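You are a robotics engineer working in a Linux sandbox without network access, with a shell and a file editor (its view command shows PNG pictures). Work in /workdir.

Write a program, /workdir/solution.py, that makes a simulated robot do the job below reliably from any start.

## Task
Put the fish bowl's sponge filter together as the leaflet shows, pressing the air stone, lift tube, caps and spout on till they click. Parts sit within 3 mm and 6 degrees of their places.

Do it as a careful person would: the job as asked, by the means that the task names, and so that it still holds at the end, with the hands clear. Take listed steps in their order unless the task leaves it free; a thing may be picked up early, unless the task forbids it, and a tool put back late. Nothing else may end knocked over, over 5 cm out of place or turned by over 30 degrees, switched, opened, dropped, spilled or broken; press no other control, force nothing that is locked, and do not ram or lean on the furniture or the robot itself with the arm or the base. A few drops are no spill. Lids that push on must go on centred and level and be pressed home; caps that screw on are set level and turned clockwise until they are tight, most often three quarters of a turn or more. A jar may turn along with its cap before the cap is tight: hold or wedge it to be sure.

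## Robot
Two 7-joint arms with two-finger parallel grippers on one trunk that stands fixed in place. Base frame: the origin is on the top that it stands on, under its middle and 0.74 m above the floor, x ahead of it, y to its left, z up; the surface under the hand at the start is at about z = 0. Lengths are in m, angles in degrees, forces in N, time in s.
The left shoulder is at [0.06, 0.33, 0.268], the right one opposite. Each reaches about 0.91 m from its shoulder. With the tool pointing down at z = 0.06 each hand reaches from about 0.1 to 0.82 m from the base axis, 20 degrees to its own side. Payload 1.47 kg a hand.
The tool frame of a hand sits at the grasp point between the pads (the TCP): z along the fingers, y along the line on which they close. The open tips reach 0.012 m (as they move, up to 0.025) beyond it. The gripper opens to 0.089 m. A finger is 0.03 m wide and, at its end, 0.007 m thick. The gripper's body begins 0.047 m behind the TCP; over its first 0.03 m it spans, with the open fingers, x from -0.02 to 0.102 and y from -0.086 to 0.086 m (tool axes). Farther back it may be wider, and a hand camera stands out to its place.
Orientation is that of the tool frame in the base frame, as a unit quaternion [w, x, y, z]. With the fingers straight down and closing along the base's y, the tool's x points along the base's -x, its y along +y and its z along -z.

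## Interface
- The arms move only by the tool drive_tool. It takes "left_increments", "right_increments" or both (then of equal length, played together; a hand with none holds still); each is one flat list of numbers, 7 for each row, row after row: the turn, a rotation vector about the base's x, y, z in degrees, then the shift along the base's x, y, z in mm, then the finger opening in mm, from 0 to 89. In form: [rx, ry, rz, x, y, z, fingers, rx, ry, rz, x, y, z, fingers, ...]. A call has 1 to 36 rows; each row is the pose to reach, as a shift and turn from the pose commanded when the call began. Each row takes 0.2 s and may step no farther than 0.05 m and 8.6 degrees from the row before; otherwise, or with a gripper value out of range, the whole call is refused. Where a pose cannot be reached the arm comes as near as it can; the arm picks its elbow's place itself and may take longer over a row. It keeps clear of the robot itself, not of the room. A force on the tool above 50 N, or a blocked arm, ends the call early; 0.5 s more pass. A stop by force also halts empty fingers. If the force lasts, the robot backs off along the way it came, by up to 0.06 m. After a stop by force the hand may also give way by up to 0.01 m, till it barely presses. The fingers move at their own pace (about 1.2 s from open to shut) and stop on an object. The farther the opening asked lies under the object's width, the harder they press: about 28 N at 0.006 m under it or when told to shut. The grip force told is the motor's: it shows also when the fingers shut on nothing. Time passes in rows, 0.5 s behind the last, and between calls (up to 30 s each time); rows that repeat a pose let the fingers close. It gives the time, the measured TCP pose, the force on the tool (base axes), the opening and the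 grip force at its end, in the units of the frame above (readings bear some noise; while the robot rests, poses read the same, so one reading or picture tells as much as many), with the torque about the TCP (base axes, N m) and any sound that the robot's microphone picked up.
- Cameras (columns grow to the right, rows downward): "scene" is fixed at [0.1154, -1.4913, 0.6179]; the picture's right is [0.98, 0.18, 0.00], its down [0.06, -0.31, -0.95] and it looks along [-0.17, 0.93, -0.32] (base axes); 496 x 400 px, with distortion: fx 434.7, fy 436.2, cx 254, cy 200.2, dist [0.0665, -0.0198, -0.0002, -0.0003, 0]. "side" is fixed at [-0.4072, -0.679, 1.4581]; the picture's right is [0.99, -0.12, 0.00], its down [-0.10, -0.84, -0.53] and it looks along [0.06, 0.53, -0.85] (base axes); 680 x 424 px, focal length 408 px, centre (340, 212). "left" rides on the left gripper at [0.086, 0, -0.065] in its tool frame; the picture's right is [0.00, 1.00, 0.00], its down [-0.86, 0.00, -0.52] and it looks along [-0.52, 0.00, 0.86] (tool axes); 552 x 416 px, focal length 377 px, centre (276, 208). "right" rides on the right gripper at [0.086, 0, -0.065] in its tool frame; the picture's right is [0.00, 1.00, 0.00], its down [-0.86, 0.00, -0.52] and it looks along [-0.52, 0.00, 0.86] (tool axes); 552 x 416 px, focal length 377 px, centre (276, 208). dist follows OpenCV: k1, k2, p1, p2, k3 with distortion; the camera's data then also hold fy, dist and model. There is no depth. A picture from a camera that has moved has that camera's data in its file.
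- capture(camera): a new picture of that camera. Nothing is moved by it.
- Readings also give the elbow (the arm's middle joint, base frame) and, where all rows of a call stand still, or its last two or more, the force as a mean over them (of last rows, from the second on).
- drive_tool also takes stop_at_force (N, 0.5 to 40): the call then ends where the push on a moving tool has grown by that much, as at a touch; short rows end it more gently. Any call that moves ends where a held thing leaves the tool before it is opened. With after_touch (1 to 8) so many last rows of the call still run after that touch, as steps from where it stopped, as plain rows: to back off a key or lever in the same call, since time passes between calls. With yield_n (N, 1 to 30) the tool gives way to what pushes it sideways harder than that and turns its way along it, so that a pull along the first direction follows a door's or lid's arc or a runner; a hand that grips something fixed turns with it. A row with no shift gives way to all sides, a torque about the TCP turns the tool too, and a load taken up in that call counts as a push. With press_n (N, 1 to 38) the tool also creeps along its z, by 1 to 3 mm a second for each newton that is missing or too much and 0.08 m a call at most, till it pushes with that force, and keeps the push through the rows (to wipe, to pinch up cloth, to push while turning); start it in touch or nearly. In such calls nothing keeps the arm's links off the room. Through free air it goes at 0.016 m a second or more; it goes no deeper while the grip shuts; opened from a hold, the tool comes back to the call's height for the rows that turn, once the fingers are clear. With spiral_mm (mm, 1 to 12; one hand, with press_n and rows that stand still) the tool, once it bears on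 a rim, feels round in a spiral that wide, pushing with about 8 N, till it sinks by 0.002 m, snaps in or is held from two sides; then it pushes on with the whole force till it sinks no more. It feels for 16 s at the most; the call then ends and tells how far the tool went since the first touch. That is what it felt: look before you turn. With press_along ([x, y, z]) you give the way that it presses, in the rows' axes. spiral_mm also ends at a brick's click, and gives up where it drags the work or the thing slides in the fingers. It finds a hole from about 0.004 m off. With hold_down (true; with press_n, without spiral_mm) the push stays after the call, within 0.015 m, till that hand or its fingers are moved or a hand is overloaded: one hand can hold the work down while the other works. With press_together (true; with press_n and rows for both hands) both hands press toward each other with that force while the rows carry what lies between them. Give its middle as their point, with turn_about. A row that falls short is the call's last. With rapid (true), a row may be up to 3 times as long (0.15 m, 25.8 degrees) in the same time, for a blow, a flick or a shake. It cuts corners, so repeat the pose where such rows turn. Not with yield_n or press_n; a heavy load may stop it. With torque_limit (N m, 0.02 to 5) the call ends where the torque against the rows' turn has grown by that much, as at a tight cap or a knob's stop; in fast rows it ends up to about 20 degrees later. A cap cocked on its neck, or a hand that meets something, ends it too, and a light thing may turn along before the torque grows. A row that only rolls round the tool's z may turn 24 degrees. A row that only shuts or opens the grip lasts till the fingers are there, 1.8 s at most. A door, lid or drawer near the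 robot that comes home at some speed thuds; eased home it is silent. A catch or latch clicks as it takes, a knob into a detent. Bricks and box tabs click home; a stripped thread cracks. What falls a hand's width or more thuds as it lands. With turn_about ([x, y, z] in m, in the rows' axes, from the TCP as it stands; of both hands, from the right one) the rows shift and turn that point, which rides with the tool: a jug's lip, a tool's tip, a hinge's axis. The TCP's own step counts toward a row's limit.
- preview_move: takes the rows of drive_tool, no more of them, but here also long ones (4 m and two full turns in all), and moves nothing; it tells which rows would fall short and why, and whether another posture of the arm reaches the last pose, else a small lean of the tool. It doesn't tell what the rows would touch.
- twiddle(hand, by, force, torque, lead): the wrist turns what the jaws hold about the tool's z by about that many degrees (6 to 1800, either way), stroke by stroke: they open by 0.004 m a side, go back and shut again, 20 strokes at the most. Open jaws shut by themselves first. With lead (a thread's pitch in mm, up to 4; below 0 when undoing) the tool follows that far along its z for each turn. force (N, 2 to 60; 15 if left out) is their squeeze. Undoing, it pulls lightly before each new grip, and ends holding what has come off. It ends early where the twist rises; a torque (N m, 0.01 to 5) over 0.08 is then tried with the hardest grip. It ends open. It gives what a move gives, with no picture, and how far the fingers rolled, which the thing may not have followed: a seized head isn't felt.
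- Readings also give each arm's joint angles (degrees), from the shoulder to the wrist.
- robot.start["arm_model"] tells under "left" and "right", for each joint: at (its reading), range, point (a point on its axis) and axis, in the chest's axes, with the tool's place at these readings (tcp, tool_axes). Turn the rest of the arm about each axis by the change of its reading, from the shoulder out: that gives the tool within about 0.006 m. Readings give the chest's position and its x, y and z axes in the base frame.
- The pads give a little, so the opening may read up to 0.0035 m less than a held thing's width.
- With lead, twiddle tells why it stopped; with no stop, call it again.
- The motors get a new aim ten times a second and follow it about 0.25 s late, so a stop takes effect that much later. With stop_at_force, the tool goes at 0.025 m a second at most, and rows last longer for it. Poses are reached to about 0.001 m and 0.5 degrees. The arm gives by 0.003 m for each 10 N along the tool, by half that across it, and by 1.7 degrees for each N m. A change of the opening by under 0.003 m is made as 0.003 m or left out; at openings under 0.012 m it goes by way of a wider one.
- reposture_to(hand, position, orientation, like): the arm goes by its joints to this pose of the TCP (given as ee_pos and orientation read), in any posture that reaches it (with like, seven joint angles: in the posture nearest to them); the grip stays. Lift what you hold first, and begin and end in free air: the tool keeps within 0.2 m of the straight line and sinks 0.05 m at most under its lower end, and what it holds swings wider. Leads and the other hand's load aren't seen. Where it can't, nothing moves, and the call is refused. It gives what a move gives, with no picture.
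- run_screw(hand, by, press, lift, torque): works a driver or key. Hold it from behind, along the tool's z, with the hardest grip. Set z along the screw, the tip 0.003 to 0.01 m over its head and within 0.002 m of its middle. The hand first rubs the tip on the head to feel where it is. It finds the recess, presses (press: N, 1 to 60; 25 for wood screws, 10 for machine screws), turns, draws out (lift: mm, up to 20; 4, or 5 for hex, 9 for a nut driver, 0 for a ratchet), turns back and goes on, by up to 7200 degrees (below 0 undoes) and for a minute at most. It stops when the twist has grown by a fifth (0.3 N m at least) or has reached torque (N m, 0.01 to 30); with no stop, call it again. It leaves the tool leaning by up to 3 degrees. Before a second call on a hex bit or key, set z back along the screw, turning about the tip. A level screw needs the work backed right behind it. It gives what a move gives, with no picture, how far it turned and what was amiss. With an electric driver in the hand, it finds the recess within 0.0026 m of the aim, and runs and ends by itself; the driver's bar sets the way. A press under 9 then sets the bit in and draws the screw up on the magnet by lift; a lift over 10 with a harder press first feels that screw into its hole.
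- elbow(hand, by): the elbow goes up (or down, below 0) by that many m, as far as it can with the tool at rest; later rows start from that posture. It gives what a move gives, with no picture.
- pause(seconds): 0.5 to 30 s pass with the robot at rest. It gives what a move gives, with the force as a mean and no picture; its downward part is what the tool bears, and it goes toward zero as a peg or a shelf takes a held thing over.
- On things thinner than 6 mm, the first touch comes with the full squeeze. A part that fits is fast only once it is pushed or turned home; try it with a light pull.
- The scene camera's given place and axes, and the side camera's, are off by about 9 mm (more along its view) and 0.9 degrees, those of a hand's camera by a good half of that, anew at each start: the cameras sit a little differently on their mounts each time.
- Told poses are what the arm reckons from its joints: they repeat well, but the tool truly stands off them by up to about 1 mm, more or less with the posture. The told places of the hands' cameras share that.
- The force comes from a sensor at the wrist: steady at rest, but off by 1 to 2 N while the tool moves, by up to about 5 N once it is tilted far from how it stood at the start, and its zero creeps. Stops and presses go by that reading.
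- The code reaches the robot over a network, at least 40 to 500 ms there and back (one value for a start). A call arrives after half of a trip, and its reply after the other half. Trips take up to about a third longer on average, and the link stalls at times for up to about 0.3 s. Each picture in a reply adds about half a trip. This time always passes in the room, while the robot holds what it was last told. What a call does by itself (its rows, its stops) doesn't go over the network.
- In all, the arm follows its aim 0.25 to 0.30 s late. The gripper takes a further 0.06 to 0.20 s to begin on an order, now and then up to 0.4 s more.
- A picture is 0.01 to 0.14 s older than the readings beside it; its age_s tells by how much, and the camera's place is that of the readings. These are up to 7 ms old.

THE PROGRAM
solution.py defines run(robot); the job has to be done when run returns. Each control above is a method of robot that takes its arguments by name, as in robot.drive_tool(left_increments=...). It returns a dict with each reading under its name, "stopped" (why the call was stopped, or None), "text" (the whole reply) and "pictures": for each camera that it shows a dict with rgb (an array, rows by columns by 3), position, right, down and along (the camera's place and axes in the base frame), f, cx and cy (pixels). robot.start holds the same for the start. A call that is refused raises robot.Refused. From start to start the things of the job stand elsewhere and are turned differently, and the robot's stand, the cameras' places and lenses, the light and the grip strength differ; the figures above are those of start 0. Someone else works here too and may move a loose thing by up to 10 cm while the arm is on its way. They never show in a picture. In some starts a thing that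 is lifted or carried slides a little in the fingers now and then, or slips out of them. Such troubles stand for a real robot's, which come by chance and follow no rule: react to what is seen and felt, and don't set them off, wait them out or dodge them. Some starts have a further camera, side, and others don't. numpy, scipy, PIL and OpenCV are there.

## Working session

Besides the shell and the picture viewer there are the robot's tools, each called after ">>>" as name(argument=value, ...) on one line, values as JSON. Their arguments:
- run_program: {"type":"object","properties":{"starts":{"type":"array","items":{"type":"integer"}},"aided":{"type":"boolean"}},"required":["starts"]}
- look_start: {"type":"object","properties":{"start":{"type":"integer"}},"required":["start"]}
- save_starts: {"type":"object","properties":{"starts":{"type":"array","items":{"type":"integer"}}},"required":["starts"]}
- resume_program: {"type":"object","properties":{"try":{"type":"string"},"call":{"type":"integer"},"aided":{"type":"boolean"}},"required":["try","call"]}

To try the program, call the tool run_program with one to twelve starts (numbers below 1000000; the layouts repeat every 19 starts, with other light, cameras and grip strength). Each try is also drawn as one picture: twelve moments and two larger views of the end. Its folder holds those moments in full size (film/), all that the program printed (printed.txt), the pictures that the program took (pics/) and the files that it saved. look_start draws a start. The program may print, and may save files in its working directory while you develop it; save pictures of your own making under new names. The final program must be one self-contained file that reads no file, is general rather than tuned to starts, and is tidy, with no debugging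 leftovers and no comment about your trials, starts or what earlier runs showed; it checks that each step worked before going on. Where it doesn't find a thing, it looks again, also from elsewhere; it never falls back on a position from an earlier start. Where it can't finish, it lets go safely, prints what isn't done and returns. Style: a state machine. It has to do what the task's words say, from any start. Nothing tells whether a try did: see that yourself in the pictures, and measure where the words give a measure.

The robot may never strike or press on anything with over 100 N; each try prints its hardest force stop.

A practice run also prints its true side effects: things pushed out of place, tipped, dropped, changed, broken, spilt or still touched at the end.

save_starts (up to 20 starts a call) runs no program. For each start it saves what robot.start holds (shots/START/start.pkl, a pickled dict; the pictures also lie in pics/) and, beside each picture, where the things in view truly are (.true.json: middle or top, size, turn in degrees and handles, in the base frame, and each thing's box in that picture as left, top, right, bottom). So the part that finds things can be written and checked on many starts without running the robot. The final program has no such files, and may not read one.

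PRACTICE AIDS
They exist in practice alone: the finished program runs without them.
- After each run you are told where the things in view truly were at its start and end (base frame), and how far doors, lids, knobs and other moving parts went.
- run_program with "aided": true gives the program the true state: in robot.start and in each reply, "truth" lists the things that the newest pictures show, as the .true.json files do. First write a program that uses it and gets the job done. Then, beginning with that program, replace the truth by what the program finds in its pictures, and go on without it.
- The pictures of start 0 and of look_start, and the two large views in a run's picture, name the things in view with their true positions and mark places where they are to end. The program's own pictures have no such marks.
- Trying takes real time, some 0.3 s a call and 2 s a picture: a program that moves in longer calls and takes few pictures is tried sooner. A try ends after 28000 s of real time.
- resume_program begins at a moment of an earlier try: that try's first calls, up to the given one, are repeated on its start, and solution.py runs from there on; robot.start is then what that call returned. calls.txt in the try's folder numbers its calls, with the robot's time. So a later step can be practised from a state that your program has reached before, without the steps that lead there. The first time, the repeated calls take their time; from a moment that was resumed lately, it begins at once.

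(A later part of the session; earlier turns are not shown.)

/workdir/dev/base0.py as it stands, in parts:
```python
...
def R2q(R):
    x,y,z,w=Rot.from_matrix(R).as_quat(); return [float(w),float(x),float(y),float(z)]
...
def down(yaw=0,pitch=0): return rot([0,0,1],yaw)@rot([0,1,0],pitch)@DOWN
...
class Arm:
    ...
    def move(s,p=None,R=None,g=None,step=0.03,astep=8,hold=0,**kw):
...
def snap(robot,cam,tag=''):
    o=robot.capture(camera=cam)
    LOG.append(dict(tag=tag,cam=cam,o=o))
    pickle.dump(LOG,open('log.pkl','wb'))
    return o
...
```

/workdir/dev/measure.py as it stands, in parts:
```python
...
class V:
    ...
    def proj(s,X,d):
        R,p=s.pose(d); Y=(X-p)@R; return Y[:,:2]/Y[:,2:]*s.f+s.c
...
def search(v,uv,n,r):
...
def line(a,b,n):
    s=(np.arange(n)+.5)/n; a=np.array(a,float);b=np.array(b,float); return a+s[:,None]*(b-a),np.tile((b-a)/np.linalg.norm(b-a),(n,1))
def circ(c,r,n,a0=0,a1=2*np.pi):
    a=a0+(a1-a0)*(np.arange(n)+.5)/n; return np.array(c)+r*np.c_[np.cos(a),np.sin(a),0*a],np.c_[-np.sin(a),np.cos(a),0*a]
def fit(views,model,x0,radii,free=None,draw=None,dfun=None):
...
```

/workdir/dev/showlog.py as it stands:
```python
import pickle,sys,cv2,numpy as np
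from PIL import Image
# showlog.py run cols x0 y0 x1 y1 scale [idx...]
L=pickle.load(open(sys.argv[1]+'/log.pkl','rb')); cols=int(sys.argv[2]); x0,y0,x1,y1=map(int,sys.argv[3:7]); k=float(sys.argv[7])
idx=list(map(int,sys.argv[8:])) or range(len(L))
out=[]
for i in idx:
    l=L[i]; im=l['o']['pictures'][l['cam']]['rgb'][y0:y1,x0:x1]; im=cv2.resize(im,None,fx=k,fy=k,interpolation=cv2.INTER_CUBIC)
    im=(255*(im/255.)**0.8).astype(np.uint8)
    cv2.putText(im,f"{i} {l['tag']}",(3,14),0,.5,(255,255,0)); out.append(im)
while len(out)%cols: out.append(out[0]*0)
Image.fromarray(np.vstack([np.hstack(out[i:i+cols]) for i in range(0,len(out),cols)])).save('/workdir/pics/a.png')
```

>>> resume_program(try="runs/007_start1", call=52, aided=true)

```text
start 1: the program ran to its end; ended at 98 s after 7 calls; force stops 0; side effects: sf lift is still touched; picture: runs/008_start1/film.png
truly, at the start (base frame, m): strainer tube middle [0.415, 0.08, 0.055], turned -90.0 degrees; coarse filter sponge middle [0.342, 0.195, 0.025], turned 54.0 degrees; fine filter sponge middle [0.447, -0.189, 0.025], turned -9.0 degrees; strainer tube middle [0.355, 0.08, 0.055], turned -90.0 degrees; coarse filter sponge middle [0.264, 0.207, 0.025], turned -128.0 degrees; fine filter sponge middle [0.239, -0.265, 0.021], turned 76.0 degrees; lift tube middle [0.415, -0.13, 0.058], turned -90.0 degrees; filter spout middle [0.278, 0.1, 0.023], turned 58.0 degrees; strainer cap middle [0.267, -0.049, 0.016], turned -71.0 degrees; strainer cap middle [0.311, 0.047, 0.016], turned 78.0 degrees; candle cup middle [0.44, 0.295, 0.026], turned -90.0 degrees; candle cup middle [0.36, 0.295, 0.026], turned -90.0 degrees; candle cup middle [0.28, 0.295, 0.026], turned -90.0 degrees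; filter foot middle [0.386, -0.025, 0.028], turned -90.0 degrees; drip dish middle [0.45, 0.37, 0.016], turned -90.0 degrees; drip dish middle [0.365, 0.37, 0.016], turned -90.0 degrees
truly, at the end (base frame, m): strainer tube middle [0.415, 0.08, 0.055], turned -90.0 degrees; coarse filter sponge middle [0.342, 0.195, 0.025], turned 54.0 degrees; fine filter sponge middle [0.447, -0.189, 0.025], turned -9.0 degrees; strainer tube middle [0.355, 0.08, 0.055], turned -90.0 degrees; coarse filter sponge middle [0.264, 0.207, 0.025], turned -128.0 degrees; fine filter sponge middle [0.239, -0.265, 0.021], turned 76.0 degrees; lift tube middle [0.38, -0.026, 0.083], turned -90.0 degrees; filter spout middle [0.278, 0.1, 0.023], turned 58.0 degrees; strainer cap middle [0.267, -0.049, 0.016], turned -71.0 degrees; strainer cap middle [0.311, 0.047, 0.016], turned 78.0 degrees; filter foot middle [0.386, -0.026, 0.028], turned -90.0 degrees; beige work board middle [0.36, -0.025, 0.014], turned -90.0 degrees; filter leaflet middle [0.598, 0.008, 0.133], turned -89.0 degrees; cream candle middle [0.27, 0.448, 0.059], turned -90.0 degrees; green candle middle [0.27, 0.493, 0.059], turned -90.0 degrees; candle cup middle [0.28, 0.295, 0.026], turned -90.0 degrees
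right t 88.9 goal [ 0.3799 -0.0253  0.1271] at [ 0.3807 -0.0246  0.1263] ang 0.16 F [-1.6, -0.6, 7.1] w 0.0189 gf 28.4 q [38.7, 2.9, 4.9, 131.7, -0.4, 45.1, -46.1] stop None []
{'stopped': None, 'time': 88.9, 'pictures': {}}
right t 90.7 goal [ 0.3807 -0.0246  0.1263] at [ 0.381  -0.0236  0.126 ] ang 0.11 F [-2.7, -1.6, 11.4] w 0.0189 gf 27.5 q [38.7, 3.2, 5.0, 131.4, -0.5, 45.2, -46.1] stop None []
{'stopped': None, 'time': 90.7, 'pictures': {}}
right t 92.6 goal [ 0.381  -0.0236  0.126 ] at [ 0.3806 -0.0245  0.1253] ang 0.16 F [-4.7, -3.7, 15.6] w 0.0189 gf 28.2 q [38.7, 3.0, 5.0, 131.7, -0.4, 45.0, -46.2] stop None []
    TEXT ['heard: snap']
{'stopped': None, 'time': 92.6, 'heard': 'snap', 'pictures': {}}
    TRUTH [('lift tube', [0.381, -0.025, 0.082], -90.0, 0, [0.033, 0.131]), ('filter foot', [0.386, -0.025, 0.028], -90.0, 0, [0.009, 0.047])]
right t 95.7 goal [ 0.3806 -0.0245  0.1353] at [ 0.3802 -0.025   0.1263] ang 0.3 F [-0.3, 0.0, -3.3] w 0.0189 gf 27.8 q [38.7, 2.8, 5.0, 131.7, -0.5, 45.2, -46.0] stop None []
    TRUTH [('lift tube', [0.38, -0.026, 0.082], -90.0, 0, [0.033, 0.131]), ('filter foot', [0.386, -0.026, 0.028], -90.0, 0, [0.009, 0.048])]
[-0.3, 0.0, -3.5] [0.0, -0.04, 0.0]
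```

>>> resume_program(try="runs/007_start1", call=165, aided=true)

```text
start 1: the program ran to its end; ended at 316 s after 7 calls; force stops 0; side effects: sf spout is still touched; picture: runs/009_start1/film.png
truly, at the start (base frame, m): strainer tube middle [0.415, 0.08, 0.055], turned -90.0 degrees; coarse filter sponge middle [0.342, 0.195, 0.025], turned 54.0 degrees; fine filter sponge middle [0.447, -0.189, 0.025], turned -9.0 degrees; strainer tube middle [0.355, 0.08, 0.055], turned -90.0 degrees; coarse filter sponge middle [0.264, 0.207, 0.025], turned -128.0 degrees; fine filter sponge middle [0.239, -0.265, 0.021], turned 76.0 degrees; lift tube middle [0.415, -0.13, 0.058], turned -90.0 degrees; filter spout middle [0.278, 0.1, 0.023], turned 58.0 degrees; strainer cap middle [0.267, -0.049, 0.016], turned -71.0 degrees; strainer cap middle [0.311, 0.047, 0.016], turned 78.0 degrees; candle cup middle [0.44, 0.295, 0.026], turned -90.0 degrees; candle cup middle [0.36, 0.295, 0.026], turned -90.0 degrees; candle cup middle [0.28, 0.295, 0.026], turned -90.0 degrees; filter foot middle [0.386, -0.025, 0.028], turned -90.0 degrees; drip dish middle [0.45, 0.37, 0.016], turned -90.0 degrees; drip dish middle [0.365, 0.37, 0.016], turned -90.0 degrees
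truly, at the end (base frame, m): strainer tube middle [0.38, -0.059, 0.061], turned -81.0 degrees; coarse filter sponge middle [0.379, 0.008, 0.051], turned 50.0 degrees; fine filter sponge middle [0.379, 0.008, 0.082], turned -10.0 degrees; strainer tube middle [0.38, 0.008, 0.061], turned -93.0 degrees; coarse filter sponge middle [0.38, -0.059, 0.051], turned -136.0 degrees; fine filter sponge middle [0.239, -0.265, 0.021], turned 76.0 degrees; lift tube middle [0.38, -0.025, 0.082], turned -76.0 degrees; filter spout middle [0.372, -0.028, 0.14], turned -70.0 degrees; strainer cap middle [0.38, 0.008, 0.105], turned -74.0 degrees; strainer cap middle [0.311, 0.047, 0.016], turned 78.0 degrees; filter foot middle [0.386, -0.025, 0.028], turned -90.0 degrees; beige work board middle [0.36, -0.025, 0.014], turned -90.0 degrees; filter leaflet middle [0.598, 0.008, 0.133], turned -89.0 degrees; cream candle middle [0.27, 0.448, 0.059], turned -90.0 degrees; green candle middle [0.27, 0.493, 0.059], turned -90.0 degrees; candle cup middle [0.28, 0.295, 0.026], turned -90.0 degrees
right t 307.2 goal [ 0.3806 -0.0247  0.1577] at [ 0.3816 -0.0242  0.1568] ang 0.11 F [-0.8, -0.2, 7.5] w 0.026 gf 28.4 q [-55.0, -58.1, 81.2, 124.4, 58.9, 78.7, 161.3] stop None []
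{'stopped': None, 'time': 307.2, 'pictures': {}}
right t 309.1 goal [ 0.3816 -0.0242  0.1568] at [ 0.3822 -0.0238  0.1565] ang 0.0 F [-1.0, -0.2, 11.3] w 0.026 gf 27.5 q [-55.1, -58.1, 81.4, 124.4, 59.0, 78.6, 161.3] stop None []
{'stopped': None, 'time': 309.1, 'pictures': {}}
right t 310.9 goal [ 0.3822 -0.0238  0.1565] at [ 0.3807 -0.0248  0.156 ] ang 0.11 F [-5.7, -1.9, 17.1] w 0.026 gf 28.2 q [-54.9, -58.0, 81.3, 124.6, 58.9, 78.6, 161.2] stop None []
    TEXT ['heard: snap']
{'stopped': None, 'time': 310.9, 'heard': 'snap', 'pictures': {}}
    TRUTH [('lift tube', [0.38, -0.025, 0.082], -76.0, 0, [0.033, 0.131]), ('filter foot', [0.386, -0.025, 0.028], -90.0, 0, [0.009, 0.047])]
right t 314.0 goal [ 0.3807 -0.0248  0.166 ] at [ 0.3807 -0.0245  0.158 ] ang 0.16 F [-0.4, -0.1, -0.2] w 0.026 gf 27.7 q [-54.8, -57.9, 81.1, 124.4, 58.6, 78.8, 161.4] stop None []
    TRUTH [('lift tube', [0.38, -0.025, 0.082], -76.0, 0, [0.033, 0.131]), ('filter foot', [0.386, -0.025, 0.028], -90.0, 0, [0.009, 0.047])]
[-0.5, 0.0, -0.3] [0.0, -0.05, -0.02]
```

```bash
cd /workdir; cat > dev/m3.py <<'E'
from measure import *
import measure
L=pickle.load(open('/workdir/runs/004_start1/log.pkl','rb'))
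st=pickle.load(open('/workdir/shots/1/start.pkl','rb')); M=st['arm_model']['right']
def axes(q):
    R=np.eye(3); t=np.zeros(3); out=[]
    for i in range(7):
        a=np.array(M['axis'][i]); a/=np.linalg.norm(a); p=np.array(M['point'][i])+[0,0,.268]
        out.append((R@a,R@p+t)); Q=Rot.from_rotvec(a*np.radians(q[i]-M['at'][i])).as_matrix()
        t=t+R@(p-Q@p); R=R@Q
    return out,R@(np.array(M['tcp'])+[0,0,.268])+t
class W(V):
    def pose(s,d):
        w=sum(a*e for (a,p),e in zip(s.ax,d[6:13])); t=sum(np.cross(a,s.p-p)*e for (a,p),e in zip(s.ax,d[6:13]))
        R=Rot.from_rotvec(w).as_matrix()@s.R
        return R@Rot.from_rotvec(d[3:6]).as_matrix(), s.p+t+R@d[:3]
views=[]
for l in L[:10]:
    v=W(l['o']['pictures']['right']); v.ax,tcp=axes(l['o']['right_joint angles']); views.append(v); print((tcp-l['o']['right_ee_pos']).round(4),end=' ')
def model(x,cam,v,xr):
    cx,cy,yaw,z,l,w,h,hr=x[13:]
    P=[line([-w,-l,z],[-w,l,z],30),line([w,-l,z],[w,l,z],30),line([-w,l,z],[w,l,z],16),line([-w,-l,z],[w,-l,z],16),circ([0,h,z],hr,20),circ([0,-h,z],hr,20)]
    R=Rot.from_rotvec([0,0,yaw]).as_matrix()
    return np.vstack([p[0] for p in P])@R.T+[cx,cy,0],np.vstack([p[1] for p in P])@R.T
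x0=np.load('d1.npy'); x=np.r_[x0[:6],np.zeros(7),x0[6:14]]
print()
for name,free in (('mount only',list(range(6))+list(range(13,21))),('with joints',list(range(6))+[7,8,9,10,11]+list(range(13,21)))):
    y=fit(views,model,x,[3,2,2],free=free,dfun=lambda x:x[:13])
    print(name,(y[:3]*1000).round(2),np.degrees(y[3:6]).round(2),'dq',np.degrees(y[6:13]).round(2),(y[13:]*1000).round(2))
for v in views:
    z=fit([v],model,y,[2,2],free=[13,14,16],dfun=lambda x:x[:13]); print(((z-y)[[13,14,16]]*1000).round(2), 'tool shift',(sum(np.cross(a,v.p+v.R@[0,.04,.1]-p)*e for (a,p),e in zip(v.ax,y[6:13]))*1000).round(2))
E
cd dev; python3 m3.py
```

```text
Traceback (most recent call last):
  File "/workdir/dev/m3.py", line 19, in <module>
    v=W(l['o']['pictures']['right']); v.ax,tcp=axes(l['o']['right_joint angles']); views.append(v); print((tcp-l['o']['right_ee_pos']).round(4),end=' ')
                                                    ~~~~~~^^^^^^^^^^^^^^^^^^^^^^
KeyError: 'right_joint angles'
```

```bash
cd /workdir/dev; python3 - <<'E'
import pickle
L=pickle.load(open('/workdir/runs/004_start1/log.pkl','rb')); print(L[0]['o'].keys(), L[0]['o']['pictures']['right'].keys())
E
python3 - <<'E'
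s=open('m3.py').read()
s=s.replace("for l in L[:10]:","import re\nQ=[eval(re.search(r'q (\\[.*?\\])',x).group(1)) for x in open('/workdir/runs/004_start1/printed.txt').readlines()[1:11]]\nfor l,q in zip(L[:10],Q):").replace("l['o']['right_joint angles']","q").replace("(tcp-l['o']['right_ee_pos']).round(4)","tcp.round(4)")
open('m3.py','w').write(s)
E
python3 m3.py
```

```text
dict_keys(['stopped', 'text', 'taken', 'truth', 'pictures']) dict_keys(['position', 'right', 'down', 'along', 'f', 'cx', 'cy', 'age_s', 'rgb'])
[ 0.3245 -0.0251  0.1962] [ 0.3989 -0.0248  0.2033] [ 0.2977 -0.0243  0.1631] [ 0.3582 -0.0388  0.203 ] [ 0.3604 -0.0079  0.203 ] [ 0.3782 -0.0006  0.2031] [ 0.3774 -0.0251  0.2337] [ 0.3384 -0.0246  0.2302] [ 0.3772 -0.0642  0.1998] [ 0.321  -0.0245  0.2872] 
n 1320 med 0.207
mount only [ 2.64 -4.71  3.71] [-0.33 -0.2   0.2 ] dq [0. 0. 0. 0. 0. 0. 0.] [378.35 -23.61  -1.27  32.6   57.43  32.11  34.34   7.13]
n 1320 med 0.188
with joints [ 1.48 -4.38  3.57] [-0.31  0.07 -0.03] dq [ 0.    0.01 -0.15 -0.08 -0.05  0.18  0.  ] [378.78 -25.     1.92  33.4   57.31  32.06  34.29   7.12]
n 132 med 0.089
[0.08 0.1  0.32] tool shift [ 0.67 -0.99  0.22]
n 132 med 0.172
[-0.28  0.06  0.73] tool shift [ 0.5  -1.19  0.4 ]
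n 132 med 0.117
[-0.16  0.    0.03] tool shift [ 0.85 -0.87  0.21]
n 132 med 0.131
[-0.03 -0.15  0.17] tool shift [ 0.61 -1.14  0.32]
n 131 med 0.119
[ 0.27 -0.19 -0.68] tool shift [ 0.6  -1.02  0.22]
n 132 med 0.153
[-0.09 -0.02 -0.18] tool shift [ 0.63 -1.02  0.16]
n 132 med 0.223
[0.25 0.07 1.12] tool shift [ 0.61 -0.97  0.07]
n 132 med 0.186
[-0.12  0.01 -0.34] tool shift [ 0.82 -0.95  0.41]
n 132 med 0.156
[-0.    0.04 -0.33] tool shift [ 0.4  -0.9  -0.35]
n 132 med 0.129
[ 0.18 -0.09 -0.5 ] tool shift [ 0.86 -1.21 -0.13]
```

```bash
cd /workdir; cat > dev/m4.py <<'E'
from measure import *
L=pickle.load(open('/workdir/runs/004_start1/log.pkl','rb'))
def ortho(v,c,k=3,y=0):
    u,z=np.meshgrid(np.arange(-120,70,1/k) if y==0 else np.arange(-95,95,1/k),np.arange(130,-40,-1/k))
    X=np.array(c)+(u[...,None]*[1,0,0]+z[...,None]*[0,0,1])/1000
    uv=v.proj(X.reshape(-1,3),np.zeros(6)).reshape(*u.shape,2).astype(np.float32)
    im=cv2.remap(v.rgb,uv[...,0],uv[...,1],cv2.INTER_CUBIC); im=(255*(im/255.)**0.6).astype(np.uint8)
    u0=-u[0,0]
    for zz in range(-40,130,10):
        yy=int((130-zz)*k); cv2.putText(im,str(zz),(2,yy),0,.35,(255,0,0))
        for uu in range(-120,120,10): cv2.circle(im,(int((uu+u0)*k),yy),2 if uu==0 else 1,(255,0,0),-1)
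    return im
v=lambda i:V(L[i]['o']['pictures']['left'])
c=[.3,-.08,.22]
a=np.hstack([ortho(v(12),c),ortho(v(13),c),ortho(v(20),[.3,-.065,.22])]); b=np.hstack([ortho(v(i),c,y=1) for i in (18,16,21)])
Image.fromarray(np.vstack([a,b])).save('/workdir/pics/a.png')
E
cd dev; python3 m4.py; cd ..; cat dev/base0.py - > solution.py <<'E'
def run(robot):
    L=Arm(robot,'left'); A=Arm(robot,'right')
    L.move([0.30,0.40,0.33])
    def pv(a,p,R):
        rows=a.rows(np.array(p),R,a.g,.05,8.5)
        o=robot.preview_move(**{a.n+'_increments':[float(v) for r in rows for v in r]}); return o
    o=pv(A,[.3,0,.1],down(-90)); print(o)
    print(pv(A,[.14,-.16,.04],down(-90)))
    print(pv(A,[.12,-.22,.04],down(-90)))
    print(pv(A,[.17,.263,.04],down(-170)))
    print(pv(A,[.09,0,.04],down(-90)))
    o=robot.reposture_to(hand='right',position=[.3,-.1,.25],orientation=R2q(down(-250)),like=[44,-10,0,130,0,60,110]); print(o['text'])
    o=robot.reposture_to(hand='right',position=[.3,-.1,.25],orientation=R2q(down(-20)),like=[44,-10,0,130,0,60,-110]); print(o['text'])
    o=robot.pause(seconds=.5); print(o['text'])
    A.p=np.array([.3,-.1,.25]); A.R=down(-20)
    A.move([.42,-.3,.25],down(-60)); A.move([.5,-.35,.25],down(-180)); A.move([.5,-.42,.2],down(-270)); 
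    A.move([.55,-.42,.16],down(-270,-45)); snap(robot,'right')
E
```

```text
(no output)
```

View /workdir/pics/a.png

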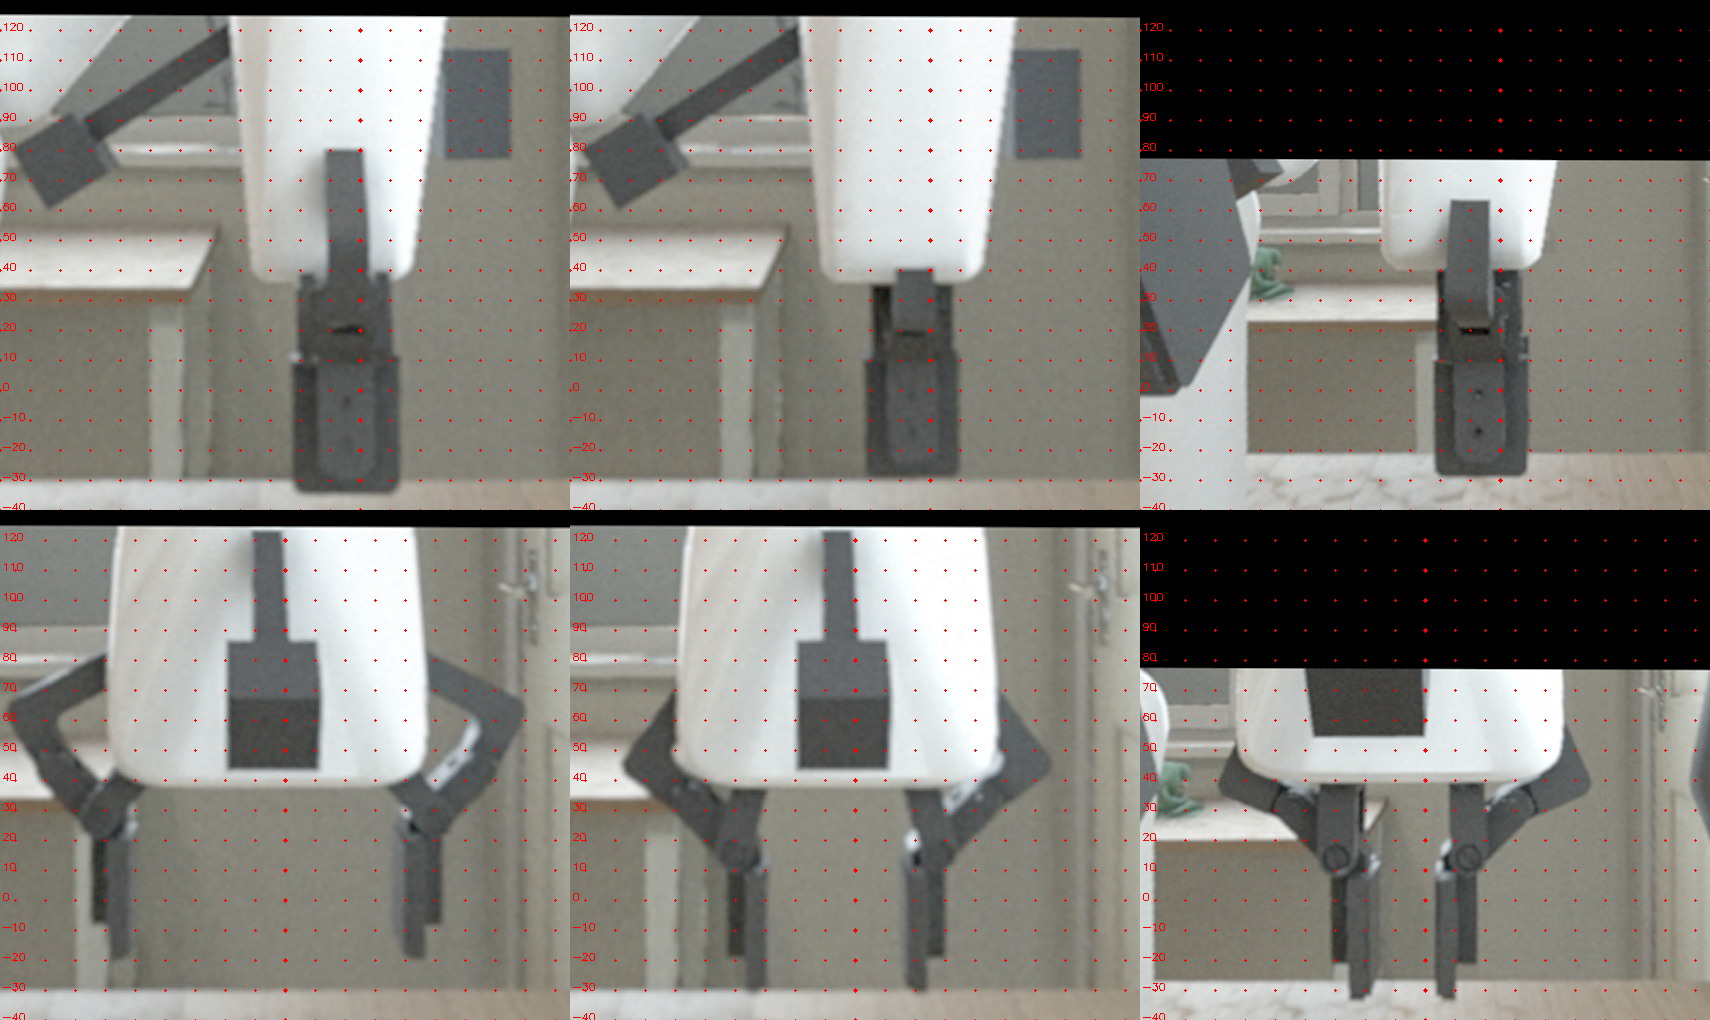

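>>> run_program(starts=[1], aided=true)

```text
start 1: the program ran to its end; ended at 30 s after 14 calls; force stops 0; side effects: none; picture: runs/010_start1/film.png
truly, at the start (base frame, m): strainer tube middle [0.415, 0.08, 0.055], turned -90.0 degrees; coarse filter sponge middle [0.342, 0.195, 0.025], turned 54.0 degrees; fine filter sponge middle [0.447, -0.189, 0.025], turned -9.0 degrees; strainer tube middle [0.355, 0.08, 0.055], turned -90.0 degrees; coarse filter sponge middle [0.264, 0.207, 0.025], turned -128.0 degrees; fine filter sponge middle [0.239, -0.265, 0.021], turned 76.0 degrees; lift tube middle [0.415, -0.13, 0.058], turned -90.0 degrees; filter spout middle [0.278, 0.1, 0.023], turned 58.0 degrees; strainer cap middle [0.267, -0.049, 0.016], turned -71.0 degrees; strainer cap middle [0.311, 0.047, 0.016], turned 78.0 degrees; candle cup middle [0.44, 0.295, 0.026], turned -90.0 degrees; candle cup middle [0.36, 0.295, 0.026], turned -90.0 degrees; candle cup middle [0.28, 0.295, 0.026], turned -90.0 degrees; filter foot middle [0.386, -0.025, 0.028], turned -90.0 degrees; drip dish middle [0.45, 0.37, 0.016], turned -90.0 degrees; drip dish middle [0.365, 0.37, 0.016], turned -90.0 degrees
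truly, at the end (base frame, m): strainer tube middle [0.415, 0.08, 0.055], turned -90.0 degrees; coarse filter sponge middle [0.342, 0.195, 0.025], turned 54.0 degrees; fine filter sponge middle [0.447, -0.189, 0.025], turned -9.0 degrees; strainer tube middle [0.355, 0.08, 0.055], turned -90.0 degrees; coarse filter sponge middle [0.264, 0.207, 0.025], turned -128.0 degrees; fine filter sponge middle [0.239, -0.265, 0.021], turned 76.0 degrees; air stone middle [0.234, 0.035, 0.005], turned 62.0 degrees; lift tube middle [0.415, -0.13, 0.058], turned -90.0 degrees; filter spout middle [0.278, 0.1, 0.023], turned 58.0 degrees; strainer cap middle [0.267, -0.049, 0.016], turned -71.0 degrees; strainer cap middle [0.311, 0.047, 0.016], turned 78.0 degrees; cream candle middle [0.27, 0.448, 0.059], turned -90.0 degrees; green candle middle [0.27, 0.493, 0.059], turned -90.0 degrees; pink candle middle [0.27, 0.538, 0.059], turned -90.0 degrees; drip dish middle [0.28, 0.37, 0.016], turned -90.0 degrees; drip dish middle [0.365, 0.37, 0.016], turned -90.0 degrees
2, 0.0]
right_force: [-0.1, -0.1, 0.0]
right_torque: [0.02, -0.01, 0.0]
right_gripper_width: 0.0888
right_grasp_force: 0.0
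right_joint angles: [40.8, -27.9, 2.5, 139.7, 1.3, 68.1, 112.4]
right_elbow: [-0.01, -0.3881, 0.551]
chest position: [0.0, 0.0, 0.268]
chest axes: [[1.0, 0.0, 0.0], [0.0, 1.0, 0.0], [0.0, 0.0, 1.0]]
time: 16.1
left_ee_pos: [0.3009, 0.4005, 0.3299]
left_orientation: [0.0, 0.0, 1.0, 0.0]
left_force: [0.2, -0.4, 0.0]
left_torque: [0.04, 0.03, -0.01]
left_gripper_width: 0.0888
left_grasp_force: 0.0
left_joint angles: [50.1, -63.6, -34.4, 134.4, -31.2, 102.6, -154.4]
left_elbow: [-0.0731, 0.536, 0.437]
right_ee_pos: [0.3002, -0.0999, 0.2498]
right_orientation: [0.0, 0.175, 0.985, 0.001]
right_force: [-0.2, 0.1, 0.1]
right_torque: [-0.01, -0.02, 0.0]
right_gripper_width: 0.0888
right_grasp_force: 0.0
right_joint angles: [44.9, -27.9, -1.0, 139.7, -0.5, 68.1, -115.7]
right_elbow: [-0.004, -0.3949, 0.5518]
chest position: [0.0, 0.0, 0.268]
chest axes: [[1.0, 0.0, 0.0], [0.0, 1.0, 0.0], [0.0, 0.0, 1.0]]
time: 17.4
left_ee_pos: [0.3009, 0.4005, 0.3299]
left_orientation: [0.0, 0.0, 1.0, 0.0]
left_force: [0.3, -0.3, 0.1]
left_mean force: [0.26, -0.32, 0.02]
left_torque: [0.04, 0.05, 0.0]
left_gripper_width: 0.0888
left_grasp_force: 0.1
left_joint angles: [50.1, -63.6, -34.4, 134.4, -31.2, 102.6, -154.4]
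left_elbow: [-0.0731, 0.536, 0.437]
right_ee_pos: [0.3002, -0.0999, 0.2498]
right_orientation: [0.0, 0.175, 0.985, 0.001]
right_force: [-0.1, 0.0, 0.1]
right_mean force: [-0.1, -0.03, 0.04]
right_torque: [-0.01, -0.01, 0.0]
right_gripper_width: 0.0888
right_grasp_force: 0.1
right_joint angles: [44.9, -27.9, -1.0, 139.7, -0.5, 68.1, -115.6]
right_elbow: [-0.004, -0.3949, 0.5518]
chest position: [0.0, 0.0, 0.268]
chest axes: [[1.0, 0.0, 0.0], [0.0, 1.0, 0.0], [0.0, 0.0, 1.0]]
right t 20.0 goal [ 0.42 -0.3   0.25] at [ 0.4201 -0.3002  0.2498] ang 0.23 F [-0.4, 0.1, -0.2] w 0.0888 gf 0.1 q [25.0, -22.9, -17.8, 134.6, -7.5, 67.6, -108.5] stop None []
right t 24.2 goal [ 0.5  -0.35  0.25] at [ 0.5    -0.3502  0.25  ] ang 0.38 F [-0.4, 0.0, 0.2] w 0.0888 gf 0.1 q [8.8, -6.3, -11.0, 120.1, -1.2, 66.3, -1.3] stop None []
right t 27.4 goal [ 0.5  -0.42  0.2 ] at [ 0.5002 -0.4204  0.1996] ang 0.2 F [-0.3, 0.0, 0.1] w 0.0888 gf 0.0 q [0.7, -2.0, -12.2, 124.0, -0.4, 58.1, 78.8] stop None []
right t 29.5 goal [ 0.55 -0.42  0.16] at [ 0.5506 -0.4203  0.1603] ang 0.34 F [0.4, -1.2, -0.3] w 0.0888 gf 0.0 q [-15.5, 25.2, -14.3, 101.4, 44.1, 84.2, 42.9] stop None []
```

```bash
cd /workdir; sed -n 2,6p runs/010_start1/printed.txt | cut -c1-900; cat runs/010_start1/calls.txt | head -10; python3 dev/showlog.py runs/010_start1 1 0 0 552 416 1.3
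```

```text
{'stopped': None, 'text': 'every row is in reach', 'every row is in reach': '', 'truth': [{'name': 'strainer tube', 'centre': [0.415, 0.08, 0.055], 'size': [0.019, 0.019, 0.091], 'yaw': -90.0, 'tilt': 0, 'foot_top_z': [0.009, 0.1]}, {'name': 'coarse filter sponge', 'centre': [0.342, 0.195, 0.025], 'size': [0.045, 0.045, 0.031], 'yaw': 54.0, 'tilt': 0, 'foot_top_z': [0.009, 0.04]}, {'name': 'fine filter sponge', 'centre': [0.447, -0.189, 0.025], 'size': [0.045, 0.045, 0.031], 'yaw': -9.0, 'tilt': 0, 'foot_top_z': [0.009, 0.04]}, {'name': 'strainer tube', 'centre': [0.355, 0.08, 0.055], 'size': [0.019, 0.019, 0.091], 'yaw': -90.0, 'tilt': 0, 'foot_top_z': [0.009, 0.1]}, {'name': 'coarse filter sponge', 'centre': [0.264, 0.207, 0.025], 'size': [0.045, 0.045, 0.031], 'yaw': -128.0, 'tilt': 0, 'foot_top_z': [0.009, 0.04]}, {'name': 'fine filter sponge', 'centre': [0.239, -0.265, 0.021], 'size
{'stopped': None, 'text': 'every row is in reach', 'every row is in reach': '', 'truth': [{'name': 'strainer tube', 'centre': [0.415, 0.08, 0.055], 'size': [0.019, 0.019, 0.091], 'yaw': -90.0, 'tilt': 0, 'foot_top_z': [0.009, 0.1]}, {'name': 'coarse filter sponge', 'centre': [0.342, 0.195, 0.025], 'size': [0.045, 0.045, 0.031], 'yaw': 54.0, 'tilt': 0, 'foot_top_z': [0.009, 0.04]}, {'name': 'fine filter sponge', 'centre': [0.447, -0.189, 0.025], 'size': [0.045, 0.045, 0.031], 'yaw': -9.0, 'tilt': 0, 'foot_top_z': [0.009, 0.04]}, {'name': 'strainer tube', 'centre': [0.355, 0.08, 0.055], 'size': [0.019, 0.019, 0.091], 'yaw': -90.0, 'tilt': 0, 'foot_top_z': [0.009, 0.1]}, {'name': 'coarse filter sponge', 'centre': [0.264, 0.207, 0.025], 'size': [0.045, 0.045, 0.031], 'yaw': -128.0, 'tilt': 0, 'foot_top_z': [0.009, 0.04]}, {'name': 'fine filter sponge', 'centre': [0.239, -0.265,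 0.021], 'size
{'stopped': None, 'text': 'right hand would fall short: row 10, 11 (row 10: joint 2, 4 at its end (1 is at the shoulder); short by 0.014 m and 3.0 degrees; another posture of the arm reaches the last pose)', 'right hand would fall short': 'row 10, 11 (row 10: joint 2, 4 at its end (1 is at the shoulder); short by 0.014 m and 3.0 degrees; another posture of the arm reaches the last pose)', 'truth': [{'name': 'strainer tube', 'centre': [0.415, 0.08, 0.055], 'size': [0.019, 0.019, 0.091], 'yaw': -90.0, 'tilt': 0, 'foot_top_z': [0.009, 0.1]}, {'name': 'coarse filter sponge', 'centre': [0.342, 0.195, 0.025], 'size': [0.045, 0.045, 0.031], 'yaw': 54.0, 'tilt': 0, 'foot_top_z': [0.009, 0.04]}, {'name': 'fine filter sponge', 'centre': [0.447, -0.189, 0.025], 'size': [0.045, 0.045, 0.031], 'yaw': -9.0, 'tilt': 0, 'foot_top_z': [0.009, 0.04]}, {'name': 'strainer tube', 'centre': [0.355, 0.08, 0.05
{'stopped': None, 'text': 'every row is in reach', 'every row is in reach': '', 'truth': [{'name': 'strainer tube', 'centre': [0.415, 0.08, 0.055], 'size': [0.019, 0.019, 0.091], 'yaw': -90.0, 'tilt': 0, 'foot_top_z': [0.009, 0.1]}, {'name': 'coarse filter sponge', 'centre': [0.342, 0.195, 0.025], 'size': [0.045, 0.045, 0.031], 'yaw': 54.0, 'tilt': 0, 'foot_top_z': [0.009, 0.04]}, {'name': 'fine filter sponge', 'centre': [0.447, -0.189, 0.025], 'size': [0.045, 0.045, 0.031], 'yaw': -9.0, 'tilt': 0, 'foot_top_z': [0.009, 0.04]}, {'name': 'strainer tube', 'centre': [0.355, 0.08, 0.055], 'size': [0.019, 0.019, 0.091], 'yaw': -90.0, 'tilt': 0, 'foot_top_z': [0.009, 0.1]}, {'name': 'coarse filter sponge', 'centre': [0.264, 0.207, 0.025], 'size': [0.045, 0.045, 0.031], 'yaw': -128.0, 'tilt': 0, 'foot_top_z': [0.009, 0.04]}, {'name': 'fine filter sponge', 'centre': [0.239, -0.265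, 0.021], 'size
{'stopped': None, 'text': "right hand would fall short: row 11 (row 11: the arm would meet the robot's body; short by 0.025 m and 5.0 degrees; no clear posture reaches the last pose from here; it does with the tool turned by [0.0, 30.0, 0.0] degrees about the base axes)", 'right hand would fall short': "row 11 (row 11: the arm would meet the robot's body; short by 0.025 m and 5.0 degrees; no clear posture reaches the last pose from here; it does with the tool turned by [0.0, 30.0, 0.0] degrees about the base axes)", 'truth': [{'name': 'strainer tube', 'centre': [0.415, 0.08, 0.055], 'size': [0.019, 0.019, 0.091], 'yaw': -90.0, 'tilt': 0, 'foot_top_z': [0.009, 0.1]}, {'name': 'coarse filter sponge', 'centre': [0.342, 0.195, 0.025], 'size': [0.045, 0.045, 0.031], 'yaw': 54.0, 'tilt': 0, 'foot_top_z': [0.009, 0.04]}, {'name': 'fine filter sponge', 'centre': [0.447, -0.189, 0.025], 'size': [
1 3.1 s drive_tool
2 3.5 s preview_move
3 3.8 s preview_move
4 4.1 s preview_move
5 4.3 s preview_move
6 4.6 s preview_move
7 10.6 s reposture_to
8 16.1 s reposture_to
9 17.4 s pause
10 20.0 s drive_tool
```

View /workdir/pics/a.png

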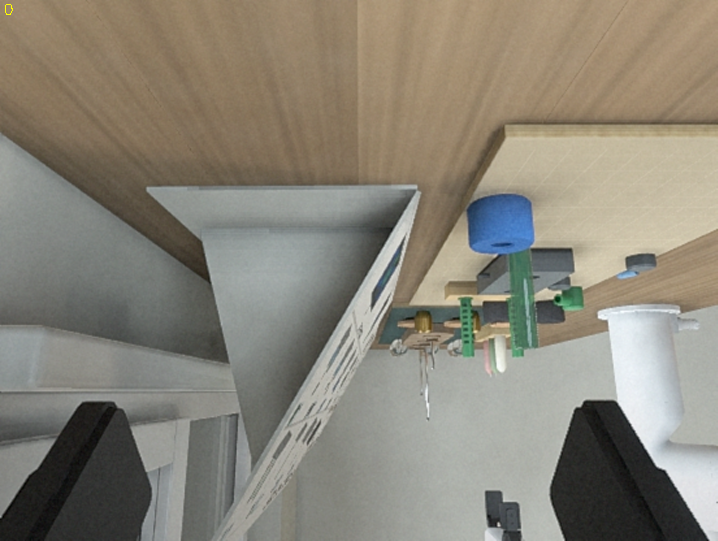

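```bash
cd /workdir; python3 - <<'E'
import pickle,numpy as np,json,glob
from scipy.spatial.transform import Rotation as Rot
for s in (0,1,2,3,4,11):
    d=pickle.load(open(f'shots/{s}/start.pkl','rb'))
    for c in('left','right'):
        q=d[c+'_orientation']; R=Rot.from_quat(q[1:]+q[:1]).as_matrix(); p=d['pictures'][c]
        print(s,c,(R.T@(p['position']-d[c+'_ee_pos'])).round(4),(R.T@p['right']).round(4),(R.T@p['along']).round(4))
E
```

```text
0 left [ 0.0875 -0.0005 -0.0648] [9.0e-04 1.0e+00 3.2e-03] [-0.5177 -0.0023  0.8556]
0 right [ 0.0874  0.0003 -0.0643] [7.0e-04 1.0e+00 3.3e-03] [-0.5169 -0.0024  0.856 ]
1 left [ 0.088  -0.0001 -0.0647] [-4.e-04  1.e+00 -8.e-04] [-5.167e-01  4.000e-04  8.561e-01]
1 right [ 0.0879  0.0006 -0.0641] [-2.e-04  1.e+00 -2.e-04] [-0.5169 -0.      0.856 ]
2 left [ 0.0853 -0.0007 -0.0647] [ 5.0e-04  1.0e+00 -2.2e-03] [-0.5176  0.0022  0.8557]
2 right [ 0.0858 -0.0012 -0.064 ] [ 0.0014  1.     -0.0028] [-0.518   0.0031  0.8554]
3 left [ 0.0857  0.001  -0.0648] [ 4.0e-04  1.0e+00 -1.5e-03] [-0.5167  0.0016  0.8562]
3 right [ 0.0849  0.0009 -0.0644] [ 4.0e-04  1.0e+00 -1.3e-03] [-0.5171  0.0013  0.8559]
4 left [ 0.086   0.0011 -0.065 ] [0.0017 1.     0.0018] [-5.17e-01 -7.00e-04  8.56e-01]
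4 right [ 0.0855  0.0007 -0.0637] [0.0018 1.     0.0011] [-0.5178  0.      0.8555]
11 left [ 0.0863 -0.0014 -0.0649] [-3.e-04  1.e+00  5.e-04] [-5.166e-01 -6.000e-04  8.562e-01]
11 right [ 0.087  -0.0008 -0.0643] [2.e-04 1.e+00 1.e-03] [-5.168e-01 -7.000e-04  8.562e-01]
```

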